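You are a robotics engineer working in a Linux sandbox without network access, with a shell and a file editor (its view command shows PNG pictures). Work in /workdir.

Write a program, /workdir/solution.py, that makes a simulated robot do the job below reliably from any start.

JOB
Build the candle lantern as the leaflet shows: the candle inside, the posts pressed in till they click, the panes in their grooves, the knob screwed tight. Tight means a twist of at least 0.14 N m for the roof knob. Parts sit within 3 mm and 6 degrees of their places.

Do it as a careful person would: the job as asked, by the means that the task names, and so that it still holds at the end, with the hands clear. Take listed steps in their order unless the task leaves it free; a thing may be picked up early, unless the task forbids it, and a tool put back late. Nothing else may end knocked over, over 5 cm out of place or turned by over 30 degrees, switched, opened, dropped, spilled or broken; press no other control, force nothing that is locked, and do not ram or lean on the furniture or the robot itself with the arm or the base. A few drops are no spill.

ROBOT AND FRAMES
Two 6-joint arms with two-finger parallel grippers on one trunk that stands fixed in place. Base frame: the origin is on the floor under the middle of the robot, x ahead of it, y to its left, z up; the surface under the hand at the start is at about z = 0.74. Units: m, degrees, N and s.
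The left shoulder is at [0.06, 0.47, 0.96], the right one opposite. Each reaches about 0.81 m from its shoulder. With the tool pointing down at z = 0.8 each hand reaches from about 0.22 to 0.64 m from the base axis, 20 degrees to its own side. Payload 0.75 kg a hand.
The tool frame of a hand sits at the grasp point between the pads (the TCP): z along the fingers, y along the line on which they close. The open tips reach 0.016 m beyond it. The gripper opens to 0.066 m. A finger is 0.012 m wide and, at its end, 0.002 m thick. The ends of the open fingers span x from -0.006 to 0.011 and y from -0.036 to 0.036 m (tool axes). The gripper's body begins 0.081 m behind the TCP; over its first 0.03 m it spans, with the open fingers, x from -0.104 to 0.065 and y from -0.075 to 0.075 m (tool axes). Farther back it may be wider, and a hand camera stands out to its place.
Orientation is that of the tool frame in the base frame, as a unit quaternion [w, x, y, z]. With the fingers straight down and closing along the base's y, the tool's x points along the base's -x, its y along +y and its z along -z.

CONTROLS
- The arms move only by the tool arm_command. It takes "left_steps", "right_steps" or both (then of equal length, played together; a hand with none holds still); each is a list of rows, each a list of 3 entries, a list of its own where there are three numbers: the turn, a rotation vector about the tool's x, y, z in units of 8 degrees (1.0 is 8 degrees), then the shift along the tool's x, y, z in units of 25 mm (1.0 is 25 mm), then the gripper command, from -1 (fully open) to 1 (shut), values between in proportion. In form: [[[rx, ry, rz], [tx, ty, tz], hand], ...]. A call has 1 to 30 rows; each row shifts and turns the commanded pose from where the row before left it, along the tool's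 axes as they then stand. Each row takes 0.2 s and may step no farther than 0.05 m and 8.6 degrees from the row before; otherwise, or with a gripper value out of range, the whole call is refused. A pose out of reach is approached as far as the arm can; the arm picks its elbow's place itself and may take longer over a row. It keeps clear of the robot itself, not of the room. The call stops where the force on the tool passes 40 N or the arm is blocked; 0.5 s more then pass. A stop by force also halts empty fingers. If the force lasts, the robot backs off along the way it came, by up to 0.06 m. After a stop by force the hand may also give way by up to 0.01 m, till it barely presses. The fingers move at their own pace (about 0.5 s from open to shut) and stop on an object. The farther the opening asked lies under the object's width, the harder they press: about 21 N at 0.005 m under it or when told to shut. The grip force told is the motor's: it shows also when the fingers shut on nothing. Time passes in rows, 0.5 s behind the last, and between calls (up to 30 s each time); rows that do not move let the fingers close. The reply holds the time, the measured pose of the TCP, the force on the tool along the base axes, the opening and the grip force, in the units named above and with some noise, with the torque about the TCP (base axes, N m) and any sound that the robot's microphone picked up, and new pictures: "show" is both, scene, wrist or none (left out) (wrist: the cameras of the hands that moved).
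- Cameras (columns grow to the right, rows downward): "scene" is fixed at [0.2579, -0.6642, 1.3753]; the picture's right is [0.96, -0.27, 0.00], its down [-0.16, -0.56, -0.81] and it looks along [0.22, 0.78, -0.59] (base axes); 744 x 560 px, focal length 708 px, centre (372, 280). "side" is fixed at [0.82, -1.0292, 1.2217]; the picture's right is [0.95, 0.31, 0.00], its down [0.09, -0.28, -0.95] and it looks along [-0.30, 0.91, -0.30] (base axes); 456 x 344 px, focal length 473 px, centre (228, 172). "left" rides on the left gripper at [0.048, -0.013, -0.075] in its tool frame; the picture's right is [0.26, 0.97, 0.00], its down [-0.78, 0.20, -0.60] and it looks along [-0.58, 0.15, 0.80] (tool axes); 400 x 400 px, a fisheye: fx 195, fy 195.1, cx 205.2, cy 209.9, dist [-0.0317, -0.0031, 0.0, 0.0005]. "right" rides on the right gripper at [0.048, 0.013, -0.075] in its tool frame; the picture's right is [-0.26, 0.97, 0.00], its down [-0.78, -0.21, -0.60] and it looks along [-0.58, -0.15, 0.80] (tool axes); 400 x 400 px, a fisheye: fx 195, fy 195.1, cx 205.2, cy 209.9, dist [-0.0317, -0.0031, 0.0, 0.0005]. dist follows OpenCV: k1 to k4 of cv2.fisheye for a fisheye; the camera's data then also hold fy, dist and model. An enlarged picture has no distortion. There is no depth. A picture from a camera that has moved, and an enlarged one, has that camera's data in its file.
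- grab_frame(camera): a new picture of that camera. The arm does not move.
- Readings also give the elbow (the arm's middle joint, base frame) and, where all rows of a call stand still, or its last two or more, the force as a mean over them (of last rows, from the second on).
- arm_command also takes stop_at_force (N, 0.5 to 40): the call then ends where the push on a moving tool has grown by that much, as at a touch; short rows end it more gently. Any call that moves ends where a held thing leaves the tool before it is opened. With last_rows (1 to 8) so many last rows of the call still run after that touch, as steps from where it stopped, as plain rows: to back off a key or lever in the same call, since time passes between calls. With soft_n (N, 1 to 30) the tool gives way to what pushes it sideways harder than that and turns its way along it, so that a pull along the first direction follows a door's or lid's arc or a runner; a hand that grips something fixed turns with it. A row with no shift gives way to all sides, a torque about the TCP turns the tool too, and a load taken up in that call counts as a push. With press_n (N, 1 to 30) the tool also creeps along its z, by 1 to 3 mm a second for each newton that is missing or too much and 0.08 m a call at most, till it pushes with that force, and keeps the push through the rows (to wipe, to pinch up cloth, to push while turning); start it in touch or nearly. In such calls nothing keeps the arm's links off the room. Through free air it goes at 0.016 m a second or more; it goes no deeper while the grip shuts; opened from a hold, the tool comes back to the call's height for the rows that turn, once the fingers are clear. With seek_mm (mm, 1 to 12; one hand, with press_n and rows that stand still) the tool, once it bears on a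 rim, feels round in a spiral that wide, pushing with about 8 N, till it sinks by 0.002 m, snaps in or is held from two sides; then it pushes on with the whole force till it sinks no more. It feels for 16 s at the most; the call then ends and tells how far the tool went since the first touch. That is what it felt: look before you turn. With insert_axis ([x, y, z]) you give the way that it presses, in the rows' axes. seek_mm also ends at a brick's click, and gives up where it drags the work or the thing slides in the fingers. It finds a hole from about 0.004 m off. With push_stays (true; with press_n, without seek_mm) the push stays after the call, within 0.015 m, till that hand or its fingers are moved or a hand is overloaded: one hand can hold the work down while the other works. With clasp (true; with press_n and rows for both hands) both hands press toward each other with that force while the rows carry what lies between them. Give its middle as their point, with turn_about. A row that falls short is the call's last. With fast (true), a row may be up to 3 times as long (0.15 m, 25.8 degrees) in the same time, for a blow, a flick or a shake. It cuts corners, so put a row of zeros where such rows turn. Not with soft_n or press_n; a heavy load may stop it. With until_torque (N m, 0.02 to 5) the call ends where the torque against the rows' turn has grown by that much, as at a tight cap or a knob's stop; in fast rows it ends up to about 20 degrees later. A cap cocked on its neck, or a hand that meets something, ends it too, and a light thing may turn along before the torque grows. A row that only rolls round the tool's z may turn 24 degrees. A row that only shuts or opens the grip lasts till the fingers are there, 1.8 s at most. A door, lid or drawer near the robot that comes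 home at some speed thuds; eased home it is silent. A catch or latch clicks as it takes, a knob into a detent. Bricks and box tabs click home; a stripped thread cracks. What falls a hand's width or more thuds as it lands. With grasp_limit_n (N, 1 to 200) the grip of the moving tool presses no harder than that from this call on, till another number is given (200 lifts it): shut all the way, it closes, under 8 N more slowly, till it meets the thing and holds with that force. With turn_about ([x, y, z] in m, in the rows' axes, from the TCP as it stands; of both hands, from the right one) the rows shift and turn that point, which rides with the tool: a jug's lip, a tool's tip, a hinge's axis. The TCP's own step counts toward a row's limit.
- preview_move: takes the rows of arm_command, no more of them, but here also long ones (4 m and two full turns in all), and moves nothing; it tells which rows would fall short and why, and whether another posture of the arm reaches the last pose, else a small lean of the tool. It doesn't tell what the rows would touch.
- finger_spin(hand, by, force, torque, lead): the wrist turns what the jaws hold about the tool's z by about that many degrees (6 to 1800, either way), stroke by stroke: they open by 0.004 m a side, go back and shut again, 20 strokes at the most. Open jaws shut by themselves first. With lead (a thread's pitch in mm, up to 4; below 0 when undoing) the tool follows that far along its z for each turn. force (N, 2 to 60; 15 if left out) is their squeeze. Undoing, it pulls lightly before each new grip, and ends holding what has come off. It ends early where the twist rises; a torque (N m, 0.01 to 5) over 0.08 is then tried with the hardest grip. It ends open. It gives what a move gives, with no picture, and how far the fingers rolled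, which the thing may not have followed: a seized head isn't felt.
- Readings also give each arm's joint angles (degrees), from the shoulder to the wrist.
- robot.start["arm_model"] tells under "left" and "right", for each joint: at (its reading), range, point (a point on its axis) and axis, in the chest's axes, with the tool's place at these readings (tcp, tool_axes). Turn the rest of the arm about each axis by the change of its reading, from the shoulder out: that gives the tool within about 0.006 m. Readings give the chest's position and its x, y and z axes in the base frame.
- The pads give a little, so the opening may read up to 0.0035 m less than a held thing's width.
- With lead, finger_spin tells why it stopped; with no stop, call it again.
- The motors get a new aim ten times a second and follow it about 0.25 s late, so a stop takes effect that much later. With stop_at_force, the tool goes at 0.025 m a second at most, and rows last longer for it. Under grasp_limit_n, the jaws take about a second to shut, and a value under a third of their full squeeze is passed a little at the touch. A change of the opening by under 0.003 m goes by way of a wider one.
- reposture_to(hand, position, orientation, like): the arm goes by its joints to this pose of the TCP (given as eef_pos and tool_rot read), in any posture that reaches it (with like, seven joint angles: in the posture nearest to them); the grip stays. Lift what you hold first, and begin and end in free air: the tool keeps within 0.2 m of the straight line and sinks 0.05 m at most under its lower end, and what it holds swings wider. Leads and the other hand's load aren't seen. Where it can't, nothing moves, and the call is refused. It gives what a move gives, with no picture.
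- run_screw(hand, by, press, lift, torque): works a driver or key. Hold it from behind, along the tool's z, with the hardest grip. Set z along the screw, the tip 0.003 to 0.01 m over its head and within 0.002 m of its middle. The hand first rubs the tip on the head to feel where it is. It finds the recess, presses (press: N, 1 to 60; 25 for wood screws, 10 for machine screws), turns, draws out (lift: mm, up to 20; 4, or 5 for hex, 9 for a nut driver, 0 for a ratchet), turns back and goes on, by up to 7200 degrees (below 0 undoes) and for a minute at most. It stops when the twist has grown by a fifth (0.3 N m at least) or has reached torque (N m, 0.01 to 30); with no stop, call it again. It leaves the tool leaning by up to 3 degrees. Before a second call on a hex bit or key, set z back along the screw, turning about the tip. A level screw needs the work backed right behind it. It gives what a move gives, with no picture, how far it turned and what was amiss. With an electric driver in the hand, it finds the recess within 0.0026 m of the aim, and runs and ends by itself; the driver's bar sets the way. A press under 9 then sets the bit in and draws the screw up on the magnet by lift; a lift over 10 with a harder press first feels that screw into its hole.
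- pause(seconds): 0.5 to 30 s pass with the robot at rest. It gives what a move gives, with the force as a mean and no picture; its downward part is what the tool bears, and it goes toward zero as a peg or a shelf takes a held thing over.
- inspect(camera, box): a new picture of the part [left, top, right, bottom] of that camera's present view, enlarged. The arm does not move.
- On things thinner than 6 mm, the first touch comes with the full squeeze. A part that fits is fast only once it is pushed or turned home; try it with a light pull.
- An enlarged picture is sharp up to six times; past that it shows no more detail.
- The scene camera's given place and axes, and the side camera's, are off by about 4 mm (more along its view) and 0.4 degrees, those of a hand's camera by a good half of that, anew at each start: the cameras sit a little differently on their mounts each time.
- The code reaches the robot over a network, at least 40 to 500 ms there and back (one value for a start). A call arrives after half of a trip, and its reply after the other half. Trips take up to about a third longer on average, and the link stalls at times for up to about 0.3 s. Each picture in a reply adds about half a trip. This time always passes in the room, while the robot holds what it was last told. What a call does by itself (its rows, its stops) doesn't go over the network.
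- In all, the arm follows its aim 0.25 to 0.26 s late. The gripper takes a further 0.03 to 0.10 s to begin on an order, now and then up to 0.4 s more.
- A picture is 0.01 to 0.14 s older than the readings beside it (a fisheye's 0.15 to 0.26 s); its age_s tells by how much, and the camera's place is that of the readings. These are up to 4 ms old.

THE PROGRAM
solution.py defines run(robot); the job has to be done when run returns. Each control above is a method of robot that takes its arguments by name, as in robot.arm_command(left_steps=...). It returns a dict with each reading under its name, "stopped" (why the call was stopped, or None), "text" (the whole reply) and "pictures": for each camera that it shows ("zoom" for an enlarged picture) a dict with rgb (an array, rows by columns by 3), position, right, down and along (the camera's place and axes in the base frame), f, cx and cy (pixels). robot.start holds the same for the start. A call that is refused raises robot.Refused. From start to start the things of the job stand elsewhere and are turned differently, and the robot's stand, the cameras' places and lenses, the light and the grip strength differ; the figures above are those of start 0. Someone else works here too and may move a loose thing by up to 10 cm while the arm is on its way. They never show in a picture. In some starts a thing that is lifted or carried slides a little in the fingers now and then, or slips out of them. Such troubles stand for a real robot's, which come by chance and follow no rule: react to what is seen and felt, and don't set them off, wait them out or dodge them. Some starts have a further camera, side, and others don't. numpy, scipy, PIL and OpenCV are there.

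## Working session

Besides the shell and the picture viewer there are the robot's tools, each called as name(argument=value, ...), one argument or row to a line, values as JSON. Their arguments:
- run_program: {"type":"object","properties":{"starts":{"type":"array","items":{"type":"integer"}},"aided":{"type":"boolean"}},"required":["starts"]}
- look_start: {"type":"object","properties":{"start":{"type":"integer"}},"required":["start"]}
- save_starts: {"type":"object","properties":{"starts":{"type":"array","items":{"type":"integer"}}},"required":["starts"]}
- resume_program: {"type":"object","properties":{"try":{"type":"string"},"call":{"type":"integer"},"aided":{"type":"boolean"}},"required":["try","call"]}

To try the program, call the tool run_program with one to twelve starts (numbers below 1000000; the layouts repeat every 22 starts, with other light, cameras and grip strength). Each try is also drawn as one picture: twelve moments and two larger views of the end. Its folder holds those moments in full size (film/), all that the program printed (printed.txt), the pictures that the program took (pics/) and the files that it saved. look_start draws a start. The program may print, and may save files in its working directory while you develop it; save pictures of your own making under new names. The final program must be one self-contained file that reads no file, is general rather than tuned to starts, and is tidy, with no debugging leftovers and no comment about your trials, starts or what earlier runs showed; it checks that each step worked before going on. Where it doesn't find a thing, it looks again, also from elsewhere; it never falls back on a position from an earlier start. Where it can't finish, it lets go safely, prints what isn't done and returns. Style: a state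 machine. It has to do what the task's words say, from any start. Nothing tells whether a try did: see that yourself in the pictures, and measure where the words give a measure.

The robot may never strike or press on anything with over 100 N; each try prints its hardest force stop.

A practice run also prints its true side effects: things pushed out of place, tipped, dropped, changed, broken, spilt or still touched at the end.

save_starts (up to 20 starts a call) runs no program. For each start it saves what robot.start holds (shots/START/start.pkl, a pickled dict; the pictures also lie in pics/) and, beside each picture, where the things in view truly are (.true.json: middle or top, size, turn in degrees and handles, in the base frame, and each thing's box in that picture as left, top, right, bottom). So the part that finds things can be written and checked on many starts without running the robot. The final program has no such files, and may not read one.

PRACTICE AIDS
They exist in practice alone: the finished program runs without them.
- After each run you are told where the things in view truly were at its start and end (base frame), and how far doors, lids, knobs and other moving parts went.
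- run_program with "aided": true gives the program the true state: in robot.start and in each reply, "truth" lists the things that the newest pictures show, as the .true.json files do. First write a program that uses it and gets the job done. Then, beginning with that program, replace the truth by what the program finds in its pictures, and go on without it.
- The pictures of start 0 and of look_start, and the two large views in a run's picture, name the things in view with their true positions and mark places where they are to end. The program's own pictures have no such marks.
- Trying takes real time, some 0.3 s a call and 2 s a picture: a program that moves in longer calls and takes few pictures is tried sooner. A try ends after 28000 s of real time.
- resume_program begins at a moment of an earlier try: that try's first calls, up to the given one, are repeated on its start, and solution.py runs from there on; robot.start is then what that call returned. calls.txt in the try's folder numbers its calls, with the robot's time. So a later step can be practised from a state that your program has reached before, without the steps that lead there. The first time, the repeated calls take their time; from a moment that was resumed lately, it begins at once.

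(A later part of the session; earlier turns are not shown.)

```bash
cd /workdir && wc -l src/*.py && cat src/70_work.py
```

```text
   115 src/10_geometry.py
   307 src/20_shapes.py
   210 src/30_vision.py
   295 src/40_arm.py
   190 src/50_world.py
   164 src/55_find.py
   397 src/60_plan.py
   246 src/70_work.py
   563 src/90_machine.py
  2487 total


# ---------------------------------------------------------------- handling

FIRM_HOLD = np.r_[1.5 * MM, 0.8 * MM, 0.8 * MM, 0.3 * DEG, 0.5 * DEG, 0.3 * DEG]
LOOSE_HOLD = np.r_[3 * MM, 0.8 * MM, 3 * MM, 0.3 * DEG, 4 * DEG, 0.3 * DEG]
SLIDES = np.array([(along, across) for along in np.arange(-8, 29, 1.5) for across in np.arange(-8, 8.1, 1.0)]) * MM
WORK_AREA = np.array([(x, y, z) for x in (0.24, 0.72) for y in (-0.3, 0.36) for z in (TABLE, TABLE + 0.11)])
# Where each hand may wait: x, y and heading.
RESTS = {"left": ((0.28, 0.48, 0), (0.45, 0.48, 0)),
         "right": ((0.25, -0.70, -50), (0.11, -0.76, -80), (0.50, -0.55, 0))}
# Where the left hand looks from: x, y, z, heading, pitch and roll. The right hand mirrors it.
SURVEY = ((0.40, 0.22, 0.99, 0, 25, 0), (0.50, 0.16, 0.97, -35, 15, 0), (0.36, 0.10, 1.00, 40, 30, 0),
          (0.47, 0.02, 0.98, 5, 35, 0), (0.33, 0.03, 0.98, -30, 15, 0), (0.54, 0.24, 1.00, 30, 5, 0),
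          (0.42, 0.14, 1.02, -55, 25, 0), (0.50, 0.08, 0.93, 0, 25, 145), (0.50, 0.08, 0.93, 0, 25, -145))


def top_of(thing):
    return apply(thing.T, thing.shape.corners)[:, 2].max() + (0.009 if thing.kind in ("post", "roof") else 0)


def rest_pose(arm, eye):
    """The place to wait in which the arm hides the least of the table from that eye."""
    def hidden(T):
        tiles = np.array([(x, y, TABLE) for x, y in TILES])
        return np.any([shape.hides(apply(inv(where), tiles), apply(inv(where), eye))
                       for shape, where in arm.solids(arm.joints(T))], axis=0).sum() // 4
    return min((pose((x, y, 1.0), pointing(heading * DEG)) for x, y, heading in RESTS[arm.name]), key=hidden)


def slid_fit(views, shape, hold, tool, others):
    """The best fit of a held part among all the ways in which it may have slid and swung from that hold.

    A slide upward is the less likely. The roof is held by its round chimney, so it may also have spun.
    """
    group, spins = [(shape, hold)], np.arange(-12, 13, 4) * DEG if shape is SHAPES["roof"] else np.zeros(1)
    down = unit(-tool[2, :3] * (1, 0, 1))
    shifts = SLIDES @ np.array([down, np.cross((0, 1, 0), down)])
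    starts = []
    for band in np.arange(-28, 29, 4):
        swings = np.array([pose(R=rot_y((band + tip) * DEG)) for tip in (-4 / 3, 0, 4 / 3)])
        poses = tool @ swings.repeat(len(shifts), 0)
        poses[:, :3, 3] += np.tile(shifts, (3, 1)) @ tool[:3, :3].T
        outlines = [Outline(view, group, tool @ pose(down * 0.008, rot_y(band * DEG)), others) for view in views]
        for spin in (spun(hold, angle) @ inv(hold) for angle in spins):
            scores = mean_scores(outlines, poses @ spin, 2)
            starts.append((scores.max(), poses[scores.argmax()] @ spin))
    starts.sort(key=lambda start: -start[0])
    play = adjoint(hold)[:, 5] * spins.max() / 4
    fits = [refine(views, group, T, LOOSE_HOLD, others, play=play) for _, T in starts[:6]]
    best = max(fits, key=lambda fit: fit.match - 2 * max(0.0, fit.T[2, 3] - tool[2, 3]))
    return Fit(best.T @ hold, best.count, best.support, best.match)


class Worker:
    """The two arms, the room's camera and the picture of the table that they share."""

    def __init__(self, robot):
        self.robot = robot
        self.arms = [Arm(robot, "left"), Arm(robot, "right")]
        self.scene = Watcher(robot, "scene", self.arms)
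        self.rests = {arm: rest_pose(arm, View(robot.start["pictures"]["scene"]).T[:3, 3]) for arm in self.arms}
        self.world = World()
        self.troubles = 0

    def other(self, arm):
        return self.arms[arm is self.arms[0]]

    def park(self, arm):
        if apart(arm.tool, self.rests[arm]) > 0.05:
            arm.follow(plan_path(self.world, arm, self.rests[arm], 0.04))

    def travel(self, arm, goal):
        self.park(self.other(arm))
        arm.follow(plan_path(self.world, arm, goal, 0.025 if arm.held else 0.04))

    def rise(self, arm, height, pace=0.01):
        arm.glide(within_reach(arm, lifted(arm.tool, height)), pace, free=False)

    def scene_view(self):
        return self.scene.zoom(self.scene.look(), WORK_AREA)

    def overview(self):
        """The work area as the room's camera sees it, with both arms out of the way."""
        for arm in self.arms:
            self.park(arm)
        return self.scene_view()

    def view_from(self, arm, T):
        """A picture by the hand's camera from that pose of the tool, or from as near to it as is easy and safe."""
        T = within_reach(arm, T, EASE)
        while clearance(arm.hand_solids(T, arm.asked), self.world.solids()) < 0.04:
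            T = within_reach(arm, lifted(T, 0.02), EASE)
        self.travel(arm, T)
        return arm.look()

    def survey_views(self, arm, stations=SURVEY):
        views = []
        for x, y, z, heading, pitch, roll in stations:
            point = (x, y * arm.side, z)
            T = pose(point, pointing(arm.heading_to(point) + heading * DEG * arm.side, pitch * DEG))
            views.append(self.view_from(arm, spun(T, roll * DEG)))
        return views

    def close_views(self, arm, thing):
        """Enlarged pictures of a small thing from two sides, with the fingers pointing at it."""
        middle, size, views = apply(thing.T, thing.shape.middle), thing.shape.radius + 0.016, []
        for heading in arm.heading_to(middle) + np.array([-35, 35]) * DEG:
            poses = [pose(middle, pointing(heading, pitch * DEG)) @ pose((0, 0, -0.07)) for pitch in (5, 15, 25, 35)]
            view = self.view_from(arm, next((T for T in poses if arm.slack(T) > EASE), poses[-1]))
            views.append(arm.zoom(view, [middle + (sx * size, sy * size, 0) for sx, sy in CORNERS]))
        return views

    def look_round(self):
        """Views by the room's camera and by each empty hand; after each further trouble from other stations."""
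        views, first = [self.overview()], 1 + 3 * max(0, self.troubles - 1)
        dev_snap(self, views[0])  #D
        for arm in self.arms:
            views += [] if arm.held else self.survey_views(arm, [SURVEY[(first + k) % 7] for k in range(3)])
        return views

    def review(self, scanned, views):
        """Checks each thing on the table against the views, and searches the scanned ones for those that are lost."""
        world = self.world
        for thing in world.roots():
            group, others = world.group(thing)
            fit = refine(views, group, thing.T, ON_TABLE, others)
            print("  review", thing.kind, round(fit.match, 2), fit.count, fmt(gap(thing.T, fit.T)))  #D
            if fit.match > PRESENT:
                thing.put(on_table(place_of(fit.T)))
            elif fit.count > 20:
                thing.lose()
        for thing in world.lost():
            find(scanned, views, world, thing)

    def map_table(self, fixed, moving):
        """Finds the flaws of the arms and cameras from the things, and more things from the mended views."""
        world, views = self.world, fixed + moving
        for _ in range(3):
            for view in moving:
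                aim_view(view, world)
            for thing, supports in calibrate(views, world).items():
                if thing.kind not in FOLDS or np.median(supports or [0]) < 0.65:
                    thing.lose((None, thing.T))
            missing = [thing for thing in world.lost() if thing.kind in FOLDS]
            self.review(fixed + moving[2::3], views)
            if all(thing.lost for thing in missing):
                break
        supports = calibrate(views, world, reaches=(3, 2))
        print("  supports", {t.kind: round(float(np.median(s)), 2) for t, s in supports.items() if s})  #D
        return views

    def check_neighbours(self, view, thing):
        """Makes sure that the things which the view shows large still stand where they did."""
        for other in self.world.roots():
            if other is not thing.root and other.shape.radius > 0.1 * norm(other.T[:3, 3] - view.T[:3, 3]):
                group, others = self.world.group(other)
                fit = refine([view], group, other.T, ON_TABLE, others)
                if fit.count: print("  other", other.kind, round(fit.match, 2), fit.count)  #D
                if fit.count > 40 and fit.match < 0.25:
                    raise Trouble(f"the {other.kind} is not where it was")

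    def track(self, views, thing, without=None):
        """Brings the place of a thing on the table, with all that rides on it, up to date."""
        root = thing.root
        group, others = self.world.group(root, without)
        fit = refine(views, group, root.T, ON_TABLE, others)
        for _ in range(2):
            if fit.support < 0.6 or fit.match < PRESENT:
                start, _ = sweep(views, group, fit.T, 0.02, 0.001, np.arange(-9, 10, 3) * DEG, others)
                fit = max(fit, refine(views, group, start, ON_TABLE, others), key=lambda f: f.match)
        print("  track", root.kind, round(fit.support, 2), round(fit.match, 2), fit.count, fmt(gap(root.T, fit.T)))  #D
        if fit.support < 0.45 or fit.match < PRESENT or fit.count < 15:
            raise Trouble(f"the {root.kind} is not where it was")
        root.put(on_table(place_of(fit.T)))

    def check_grip(self, arm):
        if not GRIPS[arm.held.kind].holds(arm.opening):
            raise Trouble(f"the {arm.held.kind} has left the fingers")

    def check_hold(self, arm, views):
        """Brings the held part's place in the fingers up to date; it may have slid or tipped between the pads."""
        self.check_grip(arm)
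        thing, hold = arm.held, arm.holds[-1]
        others, spin = self.world.solids([thing]), adjoint(hold)[:, 5] * 2 * DEG * (thing.kind == "roof")
        fit = refine(views, [(thing.shape, hold)], arm.tool, FIRM_HOLD, others, (8, 6, 4, 2.5, 2), spin)
        print("  hold", round(fit.support, 2), round(fit.match, 2), fit.count, fmt(gap(arm.tool, fit.T)), round(arm.opening * 1000, 1))  #D
        fit.T = fit.T @ hold
        if fit.support < 0.8:
            slid = max((slid_fit(views, thing.shape, former, arm.tool, others) for former in arm.holds[-3:]),
                       key=lambda fit: fit.match)
            print("   slid?", round(slid.support, 2), round(slid.match, 2), fmt(gap(arm.tool, slid.T @ inv(hold))))  #D
            if slid.support > max(0.6, fit.support + 0.08) and slid.match > fit.match:
                fit = slid
                arm.holds.append(inv(arm.tool) @ fit.T)
        thing.put(fit.T, arm)
        return fit

    def pinch(self, carry):
        """Goes over the part, looks where it is, comes down and shuts the fingers on it."""
        thing, arm, grip = carry.thing, carry.arm, carry.grip
        height = max(0.04, top_of(thing) + 0.035 - (thing.T @ carry.grasp)[2, 3])
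        arm.asked = grip.opening
        self.travel(arm, within_reach(arm, lifted(thing.T @ carry.grasp, height)))
        view = arm.look()
        self.track([view], thing)
        if not self.troubles:
            self.check_neighbours(view, thing)
        arm.settle(within_reach(arm, lifted(thing.T @ carry.grasp, height - 0.012)), 2 * MM, 3 * MM, tries=2)
        miss = arm.settle(thing.T @ carry.grasp, 0.8 * MM, 1.5 * MM, tries=3)
        if norm(miss) > 6 * MM:
            raise Trouble(f"the hand does not get to the {thing.kind}")
        if thing.kind == "base":
            arm.glide(thing.T @ carry.grasp, free=False, push=-grip.push * UP)
            miss = gap(thing.T @ carry.grasp, arm.tool)[:3]  #D
        arm.grip(0.0, grasp_limit_n=200)
        print("  pinch", thing.kind, "miss", (miss * 1000).round(1), "opening %.1f" % (arm.opening * 1000))  #D
        if not grip.holds(arm.opening):
            raise Trouble(f"the fingers missed the {thing.kind}")

    def take(self, carry):
        thing, arm = carry.thing, carry.arm
        self.pinch(carry)
        off = gap(arm.tool, thing.T @ carry.grasp) * (1, 0, 1, 0, 1, thing.kind == "roof")
        arm.held, arm.holds = thing, [nudged(np.eye(4), off) @ inv(carry.grasp)]
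        thing.put(arm.tool @ arm.holds[0], arm)

    def back_off(self, arm):
        """Takes a hand up from whatever it touches. It keeps a part that it still holds."""
        if arm.held and not GRIPS[arm.held.kind].holds(arm.opening):
            arm.held.lose()
            arm.held = None
        if apart(arm.tool, self.rests[arm]) > 0.05:
            arm.friction = Friction()
            arm.relax()
            if not arm.held:
                arm.grip(max(arm.asked, arm.opening + 0.012))
            self.rise(arm, 0.05)

    def withdraw(self, carry):
        """Opens the fingers and draws them up clear of the part."""
        arm = carry.arm
        arm.relax()
        arm.grip(carry.grip.opening)
        arm.held = None
        self.rise(arm, max(0.03, top_of(carry.thing) + 0.045 - arm.tool[2, 3]))
```

```bash
cd /workdir && cat src/90_machine.py
```

```text
# ---------------------------------------------------------------- the job

SEATED = np.r_[2 * MM, 2 * MM, 2 * MM, 3 * DEG, 3 * DEG, 3 * DEG]
ON_STUD = np.r_[0.5 * MM, 0.5 * MM, 5 * MM, 0.5 * DEG, 0.5 * DEG, 0.1 * DEG]
BESIDE = {"socket": ("base",), "candle": ("base", "socket"), "frame": ("post", "pane"), "roof": ("frame", "knob"),
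          "knob": ("roof",)}
HAULS = {"socket": {"post rack": post_rack_hauls, "base": base_hauls}, "pane": {"pane rack": pane_rack_hauls}}
RACK_SINKS = {"post rack": TENON * MM, "pane rack": 0.018}
ROLL_RANGE = 160 * DEG
TIGHT = 0.2


class Seat:
    """A place in the lantern, in the base's frame (mm), and the part that sits in it."""

    def __init__(self, kind, x, y, z, quarter=0):
        self.kind, self.local, self.part = kind, upright(x * MM, y * MM, z * MM, quarter * math.pi / 2), None


def lantern_seats():
    top = BASE_TOP + POST_TOP
    return [Seat("socket", 0, 0, BASE_TOP - RECESS_DEPTH), Seat("candle", 0, 0, BASE_TOP - RECESS_DEPTH + SOCKET_FLOOR),
            *(Seat("post", sx * POST_SPAN, sy * POST_SPAN, BASE_TOP) for sx, sy in CORNERS),
            *(Seat("pane", x * POST_SPAN, y * POST_SPAN, BASE_TOP, x) for x, y in ((0, 1), (1, 0), (0, -1), (-1, 0))),
            Seat("frame", 0, 0, top), Seat("roof", 0, 0, top + FRAME_TOP - SPIGOT),
            Seat("knob", 0, 0, top + FRAME_TOP - SPIGOT + CHIMNEY_TOP)]


class Job:
    """A carry under way. Its goal rides with the holder, if it has one; it fills the seat, if it has one."""

    def __init__(self, carry, holder=None, sink=0.0, seat=None):
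        self.carry, self.arm, self.thing = carry, carry.arm, carry.thing
        self.holder, self.sink, self.seat = holder, sink, seat
        self.local = inv(holder.T) @ carry.goal if holder else carry.goal
        self.origin = (self.thing.parent, self.thing.local)
        self.tries = self.setbacks = self.slides = 0
        self.threading = False

    def turn_back(self):
        """Makes the place that the part came from its goal."""
        self.holder, self.local = self.origin
        self.sink = RACK_SINKS.get(self.holder.kind, self.sink) if self.holder else 0.0
        self.seat, self.tries, self.threading = None, 0, False

    @property
    def goal(self):
        return self.holder.T @ self.local if self.holder else self.local

    @property
    def covers(self):
        """Whether the held part hides its seat from the hand's camera."""
        return self.seat is not None and self.seat.kind == "roof"

    @property
    def height(self):
        return self.thing.T[2, 3] - self.goal[2, 3]

    def tool(self, height):
        """The tool's pose that holds the part so high over its goal. From the third try on it feels round it."""
        aside = 0.0 if self.tries < 2 else 2.2 * MM if self.thing.kind in ("frame", "roof") else 1.2 * MM
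        way = self.tries * 137 * DEG
        return shifted(self.goal, (aside * math.cos(way), aside * math.sin(way), height)) @ inv(self.thing.local)


class Builder(Worker):
    """The state machine. Each state is a method that returns the name of the next."""

    def __init__(self, robot):
        super().__init__(robot)
        self.seats = lantern_seats()
        self.job = self.haul = None
        self.record = self.attempts = 0

    def work(self, state="survey"):
        while state:
            dev_state(self, state)  #D
            try:
                state = getattr(self, state)()
            except Trouble as trouble:
                print(f"{state}: {trouble}")
                self.troubles += 1
                state = ("report" if state == "clear" else "clear" if state == "give_up"
                         else "recover" if self.troubles < 7 else "give_up")

    @property
    def base(self):
        return self.world.one("base")

    def open_seats(self):
        """The empty seats of the step that is due, the farthest from the left shoulder first."""
        empty = [seat for seat in self.seats if seat.part is None]
        return sorted((seat for seat in empty if seat.kind == empty[0].kind),
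                      key=lambda seat: -apart(self.base.T @ seat.local, self.arms[0].shoulder))

    def beside(self, kind):
        """The parts of the lantern that the fingers may come near when they set in a part of that kind."""
        return [thing for thing in self.world.members(self.base) if thing.kind in BESIDE.get(kind, ())]

    def spare_parts(self, kind):
        """The parts of a kind that are not yet built in, the nearest to the left shoulder first."""
        used = [seat.part for seat in self.seats]
        return sorted((thing for thing in self.world.all(kind) if thing not in used),
                      key=lambda thing: apart(thing.T, self.arms[0].shoulder))

    # -- looking

    def survey(self):
        """Looks over the table with all the cameras, from many places."""
        world = self.world
        fixed = [self.scene_view(), self.overview()]
        self.review(fixed, fixed)
        views = self.map_table(fixed, [view for arm in reversed(self.arms) for view in self.survey_views(arm)])
        for arm in self.arms: print(arm.name, (arm.flaws / np.r_[[DEG] * 6, [MM] * 3, [DEG] * 3, [MM] * 3, [DEG] * 3]).round(1))  #D
        world.edge = near_edge(views, world)
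        world.clutter = find_clutter(views, world)
        for thing in world.roots():
            thing.home = thing.T
        return "recover" if world.lost() else "decide"

    def recover(self):
        """Draws the hands back, looks where everything is now, and goes on from there."""
        job = self.job
        for arm in self.arms:
            self.back_off(arm)
        if self.world.edge is None:
            return "survey"
        if job and job.arm.held and job.threading and self.roof_hangs():
            return "carry"
        if job and not job.arm.held and not (job.seat and job.seat.part):
            job.thing.lose(job.origin, (job.holder, job.local))
            job.thing.failures.append((job.arm, job.carry.pitch))
        goal = job and job.goal
        self.audit()
        if not (job and job.arm.held):
            return "decide"
        job.setbacks, job.threading = job.setbacks + 1, False
        outdated = apart(goal, job.goal) > 0.02 or job.seat not in (None, *self.open_seats())
        if outdated or job.tries >= 8 or job.setbacks == 3:
            job.turn_back()
        return "carry"

    def audit(self):
        """Looks round the table and at the roof or the part just set in, and empties its seat if it is not in it."""
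        views = self.look_round()
        self.review(views[::2], views)
        for seat in self.seats:
            part, doubted = seat.part, seat.kind == "roof" or self.job and self.job.seat is seat
            if part and doubted and seat.kind != "post" and not self.base.lost:
                fit = seek(views, self.world, part, part.T)
                if fit.count > 40 and not sits(fit, part.T):
                    print(f"audit: the {part.kind} is out of its seat")
                    seat.part = None
                    part.lose((part.parent, part.local))
                    find(views[::2], views, self.world, part)
        if self.base.lost or self.world.lost() and self.troubles < 3:
            raise Trouble("not found: " + ", ".join(thing.kind for thing in self.world.lost()))

    def examine(self):
        """Looks closely at a round part that has fallen. If it does not stand, it is to be set upright."""
        world = self.world
        thing = next(thing for thing in world.roots() if thing.unsure or thing.shape.tilt)
        arm = min(self.arms, key=lambda arm: apart(thing.T, arm.shoulder))
        views = self.close_views(arm, thing)
        find_stance(views, world, thing)
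        for view in views: overlay(view, [(alone(thing), thing.T)], "stance")  #D
        if not thing.shape.tilt:
            return "decide"
        carry = plan_righting(world, self.arms, thing)
        if carry is None and thing.kind == "knob":
            carry = plan_handover(world, self.arms, thing, arm)
        if carry is None:
            raise Trouble(f"no way found to set the {thing.kind} upright")
        self.job = Job(carry)
        return "fetch"

    # -- choosing

    def decide(self):
        self.job, seats = None, self.open_seats()
        filled = sum(seat.part is not None for seat in self.seats)
        if filled > self.record:
            self.record, self.attempts, self.troubles = filled, 0, 0
        self.attempts += 1
        if self.attempts > 20:
            return "give_up"
        if not seats:
            return "inspect"
        if any(thing.unsure or thing.shape.tilt for thing in self.world.roots()):
            return "examine"
        self.haul = self.due_haul(seats[0].kind)
        if self.haul and not self.haul.blockers:
            return "drag"
        carry = self.haul and plan_aside(self.world, self.arms, self.haul.blockers[0], self.haul)
        self.job = Job(carry) if carry else self.due_job(seats)
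        if self.job is None:
            raise Trouble(f"no way found to go on with the {seats[0].kind}")
        return "sight" if self.job.covers and self.job.thing.parent is None else "fetch"

    def due_haul(self, step):
        for kind, planner in HAULS.get(step, {}).items():
            haul = self.world.one(kind).hauled < 5 and plan_haul(self.world, self.arms, planner(self.world))
            if haul:
                return haul
        return None

    def screwing_arms(self, goal):
        """The arms that can stand upright over the knob's place; at first only those that do so with ease."""
        point = apply(goal, (0, 0, GRIPS["knob"].height + GRIPS["knob"].depth + 0.03))
        slacks = [arm.slack(pose(point, pointing(arm.heading_to(point)))) for arm in self.arms]
        least = np.clip(max(slacks) / 2, 0, 10 * DEG) if self.attempts < 5 else 0
        return [arm for arm, slack in zip(self.arms, slacks) if slack > least]

    def due_job(self, seats):
        """A carry into one of the seats, or else to a spot on the table from where that will be possible."""
        kind, base = seats[0].kind, self.base
        grip, arms, pitches = GRIPS[kind], self.arms, None
        if kind == "knob":
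            arms, pitches = self.screwing_arms(base.T @ seats[0].local), [0.0]
        parts, beside, best = self.spare_parts(kind), self.beside(kind), None
        for seat in seats:
            for part in parts:
                carry = plan_carry(self.world, arms, part, [base.T @ seat.local], grip.sink, pitches, beside)
                if carry and (best is None or carry.merit > best.carry.merit):
                    best = Job(carry, base, grip.sink, seat)
                if best and best.carry.merit > 0.25:
                    return best
        loose = parts and kind in ASIDE_COSTS and parts[0].parent is None
        if loose and arms and (best is None or kind == "knob" and self.attempts < 4):
            taker = min(arms, key=lambda arm: apart(parts[0].T, arm.shoulder))
            carry = plan_handover(self.world, self.arms, parts[0], taker)
            return Job(carry) if carry else best
        return best

    # -- moving the base and the racks

    def drag(self):
        thing, carry, way = self.haul.thing, self.haul.carry, self.haul.way
        arm = carry.arm
        print("  drag", thing.kind, (way[-1] - way[0]) / (MM, MM, DEG), "merit", round(carry.merit, 2), arm.name, show(carry.grasp))  #D
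        thing.hauled += 1
        self.pinch(carry)
        link = inv(thing.T) @ arm.tool
        length = np.linalg.norm(np.diff(way, axis=0) * (1, 1, 0.12), axis=1).sum()
        shares = np.linspace(0, 1, 2 + int(length / 0.011))[1:]
        places = np.array([np.interp(shares, np.linspace(0, 1, len(way)), column) for column in way.T]).T
        if thing.kind == "base":
            places = np.vstack([places, way[-1] + 0.005 * unit((way[-1] - way[-2]) * (1, 1, 0))])
        try:
            lag = arm.haul([on_table(place) @ link for place in places], carry.grip.push)
        finally:
            thing.put(on_table(place_of(arm.tool @ inv(link))))
        self.withdraw(carry)
        self.track([arm.look()], thing)
        print("  dragged, off", (place_of(thing.T) - way[-1]) / (MM, MM, DEG))  #D
        if lag > 0.015:
            raise Trouble(f"the {thing.kind} did not follow")
        return "decide"

    # -- carrying a part

    def sight(self):
        """The part will hide its seat from the hand's camera, so the empty hand first looks from the same place."""
        job, arm = self.job, self.job.arm
        self.travel(arm, lifted(job.goal @ job.carry.grasp, job.sink + 0.01))
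        self.track([arm.look()], job.holder)
        return "fetch"

    def fetch(self):
        job = self.job
        print("  plan", job.thing.kind, "seat" if job.seat else "table", round(job.carry.merit, 2), job.arm.name, show(job.thing.T @ job.carry.grasp), "->", show(job.goal @ job.carry.grasp))  #D
        if job.thing.kind == "knob" and job.thing.parent:
            self.pinch(job.carry)
            return "screw"
        self.take(job.carry)
        self.rise(job.arm, 0.03, 0.005)
        self.check_hold(job.arm, [job.arm.look()])
        if job.seat and job.thing.kind == "knob":
            job.local = spun(job.local, job.arm.joints(job.tool(0))[5] + ROLL_RANGE - 10 * DEG)
        return "carry"

    def carry(self):
        job = self.job
        self.retarget()
        self.travel(job.arm, within_reach(job.arm, job.tool(job.sink + 0.033)))
        return "align"

    def easiest(self, goals, least):
        """Of the goals, each a seat or None and a pose in the holder, the one that suits the present hold best."""
        job = self.job
        frame = job.holder.T if job.holder else np.eye(4)
        obstacles = self.world.solids([job.thing, *self.beside(job.thing.kind)])
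        best = best_stance(job.arm, [frame @ local @ inv(job.thing.local) for _, local in goals], job.sink + 0.02,
                           job.carry.grip.opening, obstacles, least)
        print("  easiest", len(goals), best)  #D
        return best and goals[best[1]]

    def retarget(self):
        """Where the part has slid so that the hand no longer gets it to its goal, chooses another. True if so.

        That is the same goal turned, another open seat, or else the place that the part came from.
        """
        job, turns = self.job, self.job.carry.grip.turns
        fresh, job.slides = len(job.arm.holds) - 1 > job.slides, len(job.arm.holds) - 1
        if not fresh or job.thing.shape.tilt or job.thing.kind == "knob" or self.easiest([(job.seat, job.local)], 0.2):
            return False
        seats = self.open_seats() if job.seat else []
        choice = self.easiest([(seat, spun(seat.local, angle)) for seat in seats for angle in turns], 0.1)
        if not choice:
            if job.seat:
                job.turn_back()
            choice = self.easiest([(None, spun(job.local, angle)) for angle in turns], 0.0)
        job.seat, job.local = choice or (None, job.local)
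        return True

    def look_at_job(self):
        """Measures the held part and its holder in the same pictures. Gives how far that shifted the tool's goal.

        Near its stud the knob may catch the thread and draw the roof along, so the lantern is measured only before.
        """
        job, arm, thing = self.job, self.job.arm, self.job.thing
        before, views = job.tool(0), [arm.look()]
        if thing.kind in ("post", "pane"):
            views.append(arm.zoom(views[0], apply(thing.T, thing.shape.corners[thing.shape.corners[:, 2] < 0.02])))
        self.check_grip(arm)
        if job.holder and not job.covers and not job.threading:
            self.track(views, job.holder)
            job.threading = thing.kind == "knob"
        fit = self.check_hold(arm, views)
        if job.seat and fit.support < 0.6 and fit.match < 0.45:
            raise Trouble(f"the {thing.kind} cannot be made out in the fingers")
        return apart(before @ thing.local, job.tool(0) @ thing.local)

    def hover(self, height, within, tries):
        """Brings the held part's lower end to rest that high over the mouth of its place. Gives the miss."""
        job = self.job
        end = apply(job.thing.local, (0, 0, -TENON * MM if job.thing.kind == "post" else 0))
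        if job.height < job.sink + height - 3 * MM:
            self.rise(job.arm, job.sink + height - job.height, 0.005)
        return job.arm.settle(job.tool(job.sink + height), within, 2 * MM, end, tries)

    def align(self):
        """Looks and corrects in turn. Large corrections are made higher up, clear of the posts' pins."""
        job = self.job
        for look in range(5 if job.holder else 1):
            shift = self.look_at_job()
            if self.retarget():
                return "carry"
            if look == 0 or look < 3 and shift > 2.5 * MM:
                self.hover(0.012, 1.5 * MM, 3)
                continue
            miss = self.hover(0.006, 0.5 * MM, 6)
            print("  aligned", round(shift * 1000, 2), (miss * 1000).round(2), "off", fmt(gap(job.goal, job.thing.T)))  #D
            if norm(miss * (1, 1, 0.5)) > 4 * MM:
                raise Trouble(f"the {job.thing.kind} does not come to rest over its place")
            if shift < 1.2 * MM:
                break
        return "insert"

    def lower(self, height, pace=0.003, push=None):
        """Lowers the held part to that height over its goal. Gives by how much it stayed above that."""
        job = self.job
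        job.arm.glide(job.tool(height), pace, free=False, push=None if push is None else -UP * push)
        print("  lower %.1f push %s:" % (height * 1000, push), fmt(gap(job.goal, job.thing.T)), job.arm.force, round(job.arm.opening * 1000, 1))  #D
        return job.height - height

    def touch_down(self, push):
        """Pushes the part onto its goal and gives its height over it. One that has slid is lowered till it stops."""
        job = self.job
        self.lower(0.0, push=push)
        for depth in np.arange(0.005, 0.026, 0.005) if job.slides else ():
            before = job.height
            self.lower(-depth, push=push)
            if before - job.height < 2 * MM:
                break
        return job.height

    def insert(self):
        job = self.job
        if job.holder is None:
            self.touch_down(4)
            return "release"
        ways = {"post": self.press_post, "pane": self.slide_pane, "knob": self.start_knob}
        if ways.get(job.seat and job.seat.kind, self.set_in)():
            return "screw" if job.seat and job.seat.kind == "knob" else "release"
        job.arm.glide(job.tool(job.sink + 0.012), 0.005, free=False)
        job.tries += 1
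        print("retry:", job.thing.kind, job.tries)  #D
        if job.tries >= 8:
            raise Trouble(f"the {job.thing.kind} does not go in")
        return "align"

    def set_in(self):
        self.lower(0.0)
        return self.touch_down(min(8, self.job.carry.grip.push)) < min(3.5 * MM, 0.6 * self.job.sink)

    def press_post(self):
        arm, snaps = self.job.arm, self.job.arm.snaps
        if self.lower(0.003) > 0.006 and self.lower(0.003, push=6) > 0.006:
            return False
        for push in (self.job.carry.grip.push, 20, 26):
            self.lower(0.0, push=push)
            if arm.snaps > snaps:
                return True
        return False

    def slide_pane(self):
        job = self.job
        if self.lower(job.sink - 0.011) > 0.005 and self.lower(job.sink - 0.011, push=3) > 0.005:
            return False
        self.look_at_job()
        off = gap(job.goal, job.thing.T)
        print("  entered", fmt(off))  #D
        if abs(off[1]) + 0.04 * abs(off[5]) > 0.005 or job.height > job.sink - 0.004:
            return False
        if self.lower(job.sink / 2, 0.006) > 0.008 or self.lower(0.002, 0.006) > 0.008:
            return False
        self.lower(0.0)
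        return self.touch_down(job.carry.grip.push) < 0.008

    def start_knob(self):
        return self.lower(THREAD * MM, push=self.job.carry.grip.push) < 3.5 * MM

    def release(self):
        job, thing = self.job, self.job.thing
        self.check_grip(job.arm)
        thing.put(job.goal, job.holder)
        job.arm.held = None
        if job.seat:
            job.seat.part = thing
        self.withdraw(job.carry)
        if thing.shape.tilt:
            thing.put(on_table((*apply(thing.T, thing.shape.middle)[:2], 0.0)))
            return "decide"
        view = job.arm.look()
        if job.holder is None:
            self.track([view], thing)
            return "decide"
        if not job.covers:
            self.track([view], job.holder, without=thing)
        fit = refine([view], alone(thing), thing.T, SEATED, self.world.solids([thing]))
        print("  seated", round(fit.support, 2), fit.count, fmt(gap(thing.T, fit.T)), "match", round(fit.match, 2))  #D
        if not sits(fit, thing.T):
            raise Trouble(f"the {thing.kind} does not sit right")
        return "decide"

    # -- the knob

    def roof_hangs(self):
        """Whether the held knob has drawn the roof up with it."""
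        job, roof = self.job, self.world.one("roof")
        T = job.thing.T @ inv(lifted(job.goal, THREAD * MM)) @ roof.T
        fit = refine([job.arm.look()], alone(roof), T, ASKEW, self.world.solids([roof]))
        print("  hangs?", round(fit.support, 2), round(fit.match, 2), fit.count, fmt(gap(T, fit.T)))  #D
        return fit.support > 0.7 and norm(gap(T, fit.T)[:3]) < 0.01

    def rest_knob(self, height):
        """From here on the knob rides on the roof's stud, that high over its seat."""
        job, knob = self.job, self.job.thing
        knob.put(lifted(job.goal, height), self.world.one("roof"))
        job.arm.held, job.origin = None, (knob.parent, knob.local)

    def bear_on_knob(self):
        """Grips the knob hard and presses it down, so that the roof stays in the frame while it is turned."""
        arm = self.job.arm
        arm.grip(0.0, grasp_limit_n=200)
        if not self.job.carry.grip.holds(arm.opening):
            raise Trouble("the fingers missed the knob")
        arm.glide(lifted(arm.tool, -1.5 * MM), free=False, push=-4 * UP)

    def regrip_knob(self):
        """Opens the fingers, turns the wrist back, looks how far down the knob is and centres the hand on it."""
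        job, arm, knob = self.job, self.job.arm, self.job.thing
        arm.relax()
        arm.grip(job.carry.grip.opening)
        arm.roll(-ROLL_RANGE - arm.q[5], 23 * DEG, rests=1)
        view = arm.look()
        self.track([view], job.holder, without=knob)
        fit = refine([view], alone(knob), lifted(job.goal, job.height), ON_STUD, self.world.solids([knob]))
        print("  knob", round(fit.support, 2), round(fit.match, 2), fit.count, fmt(gap(job.goal, fit.T)))  #D
        if fit.support < 0.5:
            raise Trouble("the knob is not on its stud")
        self.rest_knob(fit.T[2, 3] - job.goal[2, 3])
        goal = knob.T @ job.carry.grip.tool(0.0, np.eye(4))
        miss = arm.settle(spun(goal, arm.q[5] - arm.joints(goal)[5]), 0.8 * MM, 1.5 * MM, tries=3)
        print("  centred", (miss * 1000).round(1))  #D
        if norm(miss) > 8 * MM:
            raise Trouble("the hand does not get back onto the knob")

    def screw(self):
        job, arm = self.job, self.job.arm
        self.rest_knob(job.height)
        if norm(arm.tool[:2, 2]) > 5 * DEG:
            self.regrip_knob()
        for _ in range(14):
            self.bear_on_knob()
            pace = 5 if job.height < 2.6 * MM else 20
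            snug = arm.roll(ROLL_RANGE - arm.q[5], pace * DEG, until_torque=0.1)
            print("  stroke", snug, "q5 %.0f" % (arm.q[5] / DEG), round(arm.twist, 2), arm.force, round(arm.opening * 1000, 1))  #D
            self.regrip_knob()
            if snug and job.height < 2.5 * MM:
                return "tighten"
        raise Trouble("the knob does not run down")

    def tighten(self):
        """Turns on in small steps till the twist, less that of the idle wrist, shows the knob to be tight."""
        job, arm = self.job, self.job.arm

        def twists(count):
            for _ in range(count):
                arm.roll(1.5 * DEG, 2 * DEG, rests=3)
                yield arm.twist

        idle = np.mean(list(twists(5))[1:])
        self.bear_on_knob()
        felt = [0.0]
        for twist in twists(60):
            felt.append(twist - idle)
            if np.mean(felt[-2:]) > TIGHT or (len(felt) > 8 and min(felt[-7:]) > 0.16):
                job.seat.part = job.thing
                break
        print("  tighten idle", round(idle, 3), np.round(felt, 2).tolist())  #D
        self.withdraw(job.carry)
        if job.seat.part is None:
            raise Trouble("the knob does not come tight")
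        return "decide"

    # -- the end

    def inspect(self):
        self.audit()
        return "decide" if self.open_seats() else "clear"

    def give_up(self):
        """Takes a part that a hand still holds back to where it came from."""
        job = self.job
        if job and job.arm.held:
            job.turn_back()
            self.travel(job.arm, within_reach(job.arm, job.tool(job.sink + 0.02)))
            self.hover(0.006, 0.5 * MM, 6)
            self.touch_down(4)
            job.thing.put(job.goal, job.holder)
            self.withdraw(job.carry)
        return "clear"

    def clear(self):
        for arm in self.arms:
            if arm.asked < arm.opening:
                arm.grip(arm.opening + 0.012)
            self.back_off(arm)
            self.park(arm)
        return "report"

    def report(self):
        missing = [seat.kind for seat in self.seats if seat.part is None]
        print("not done: " + ", ".join(missing) if missing else "The lantern is built.")
        return None


def run(robot):
    Builder(robot).work()
```

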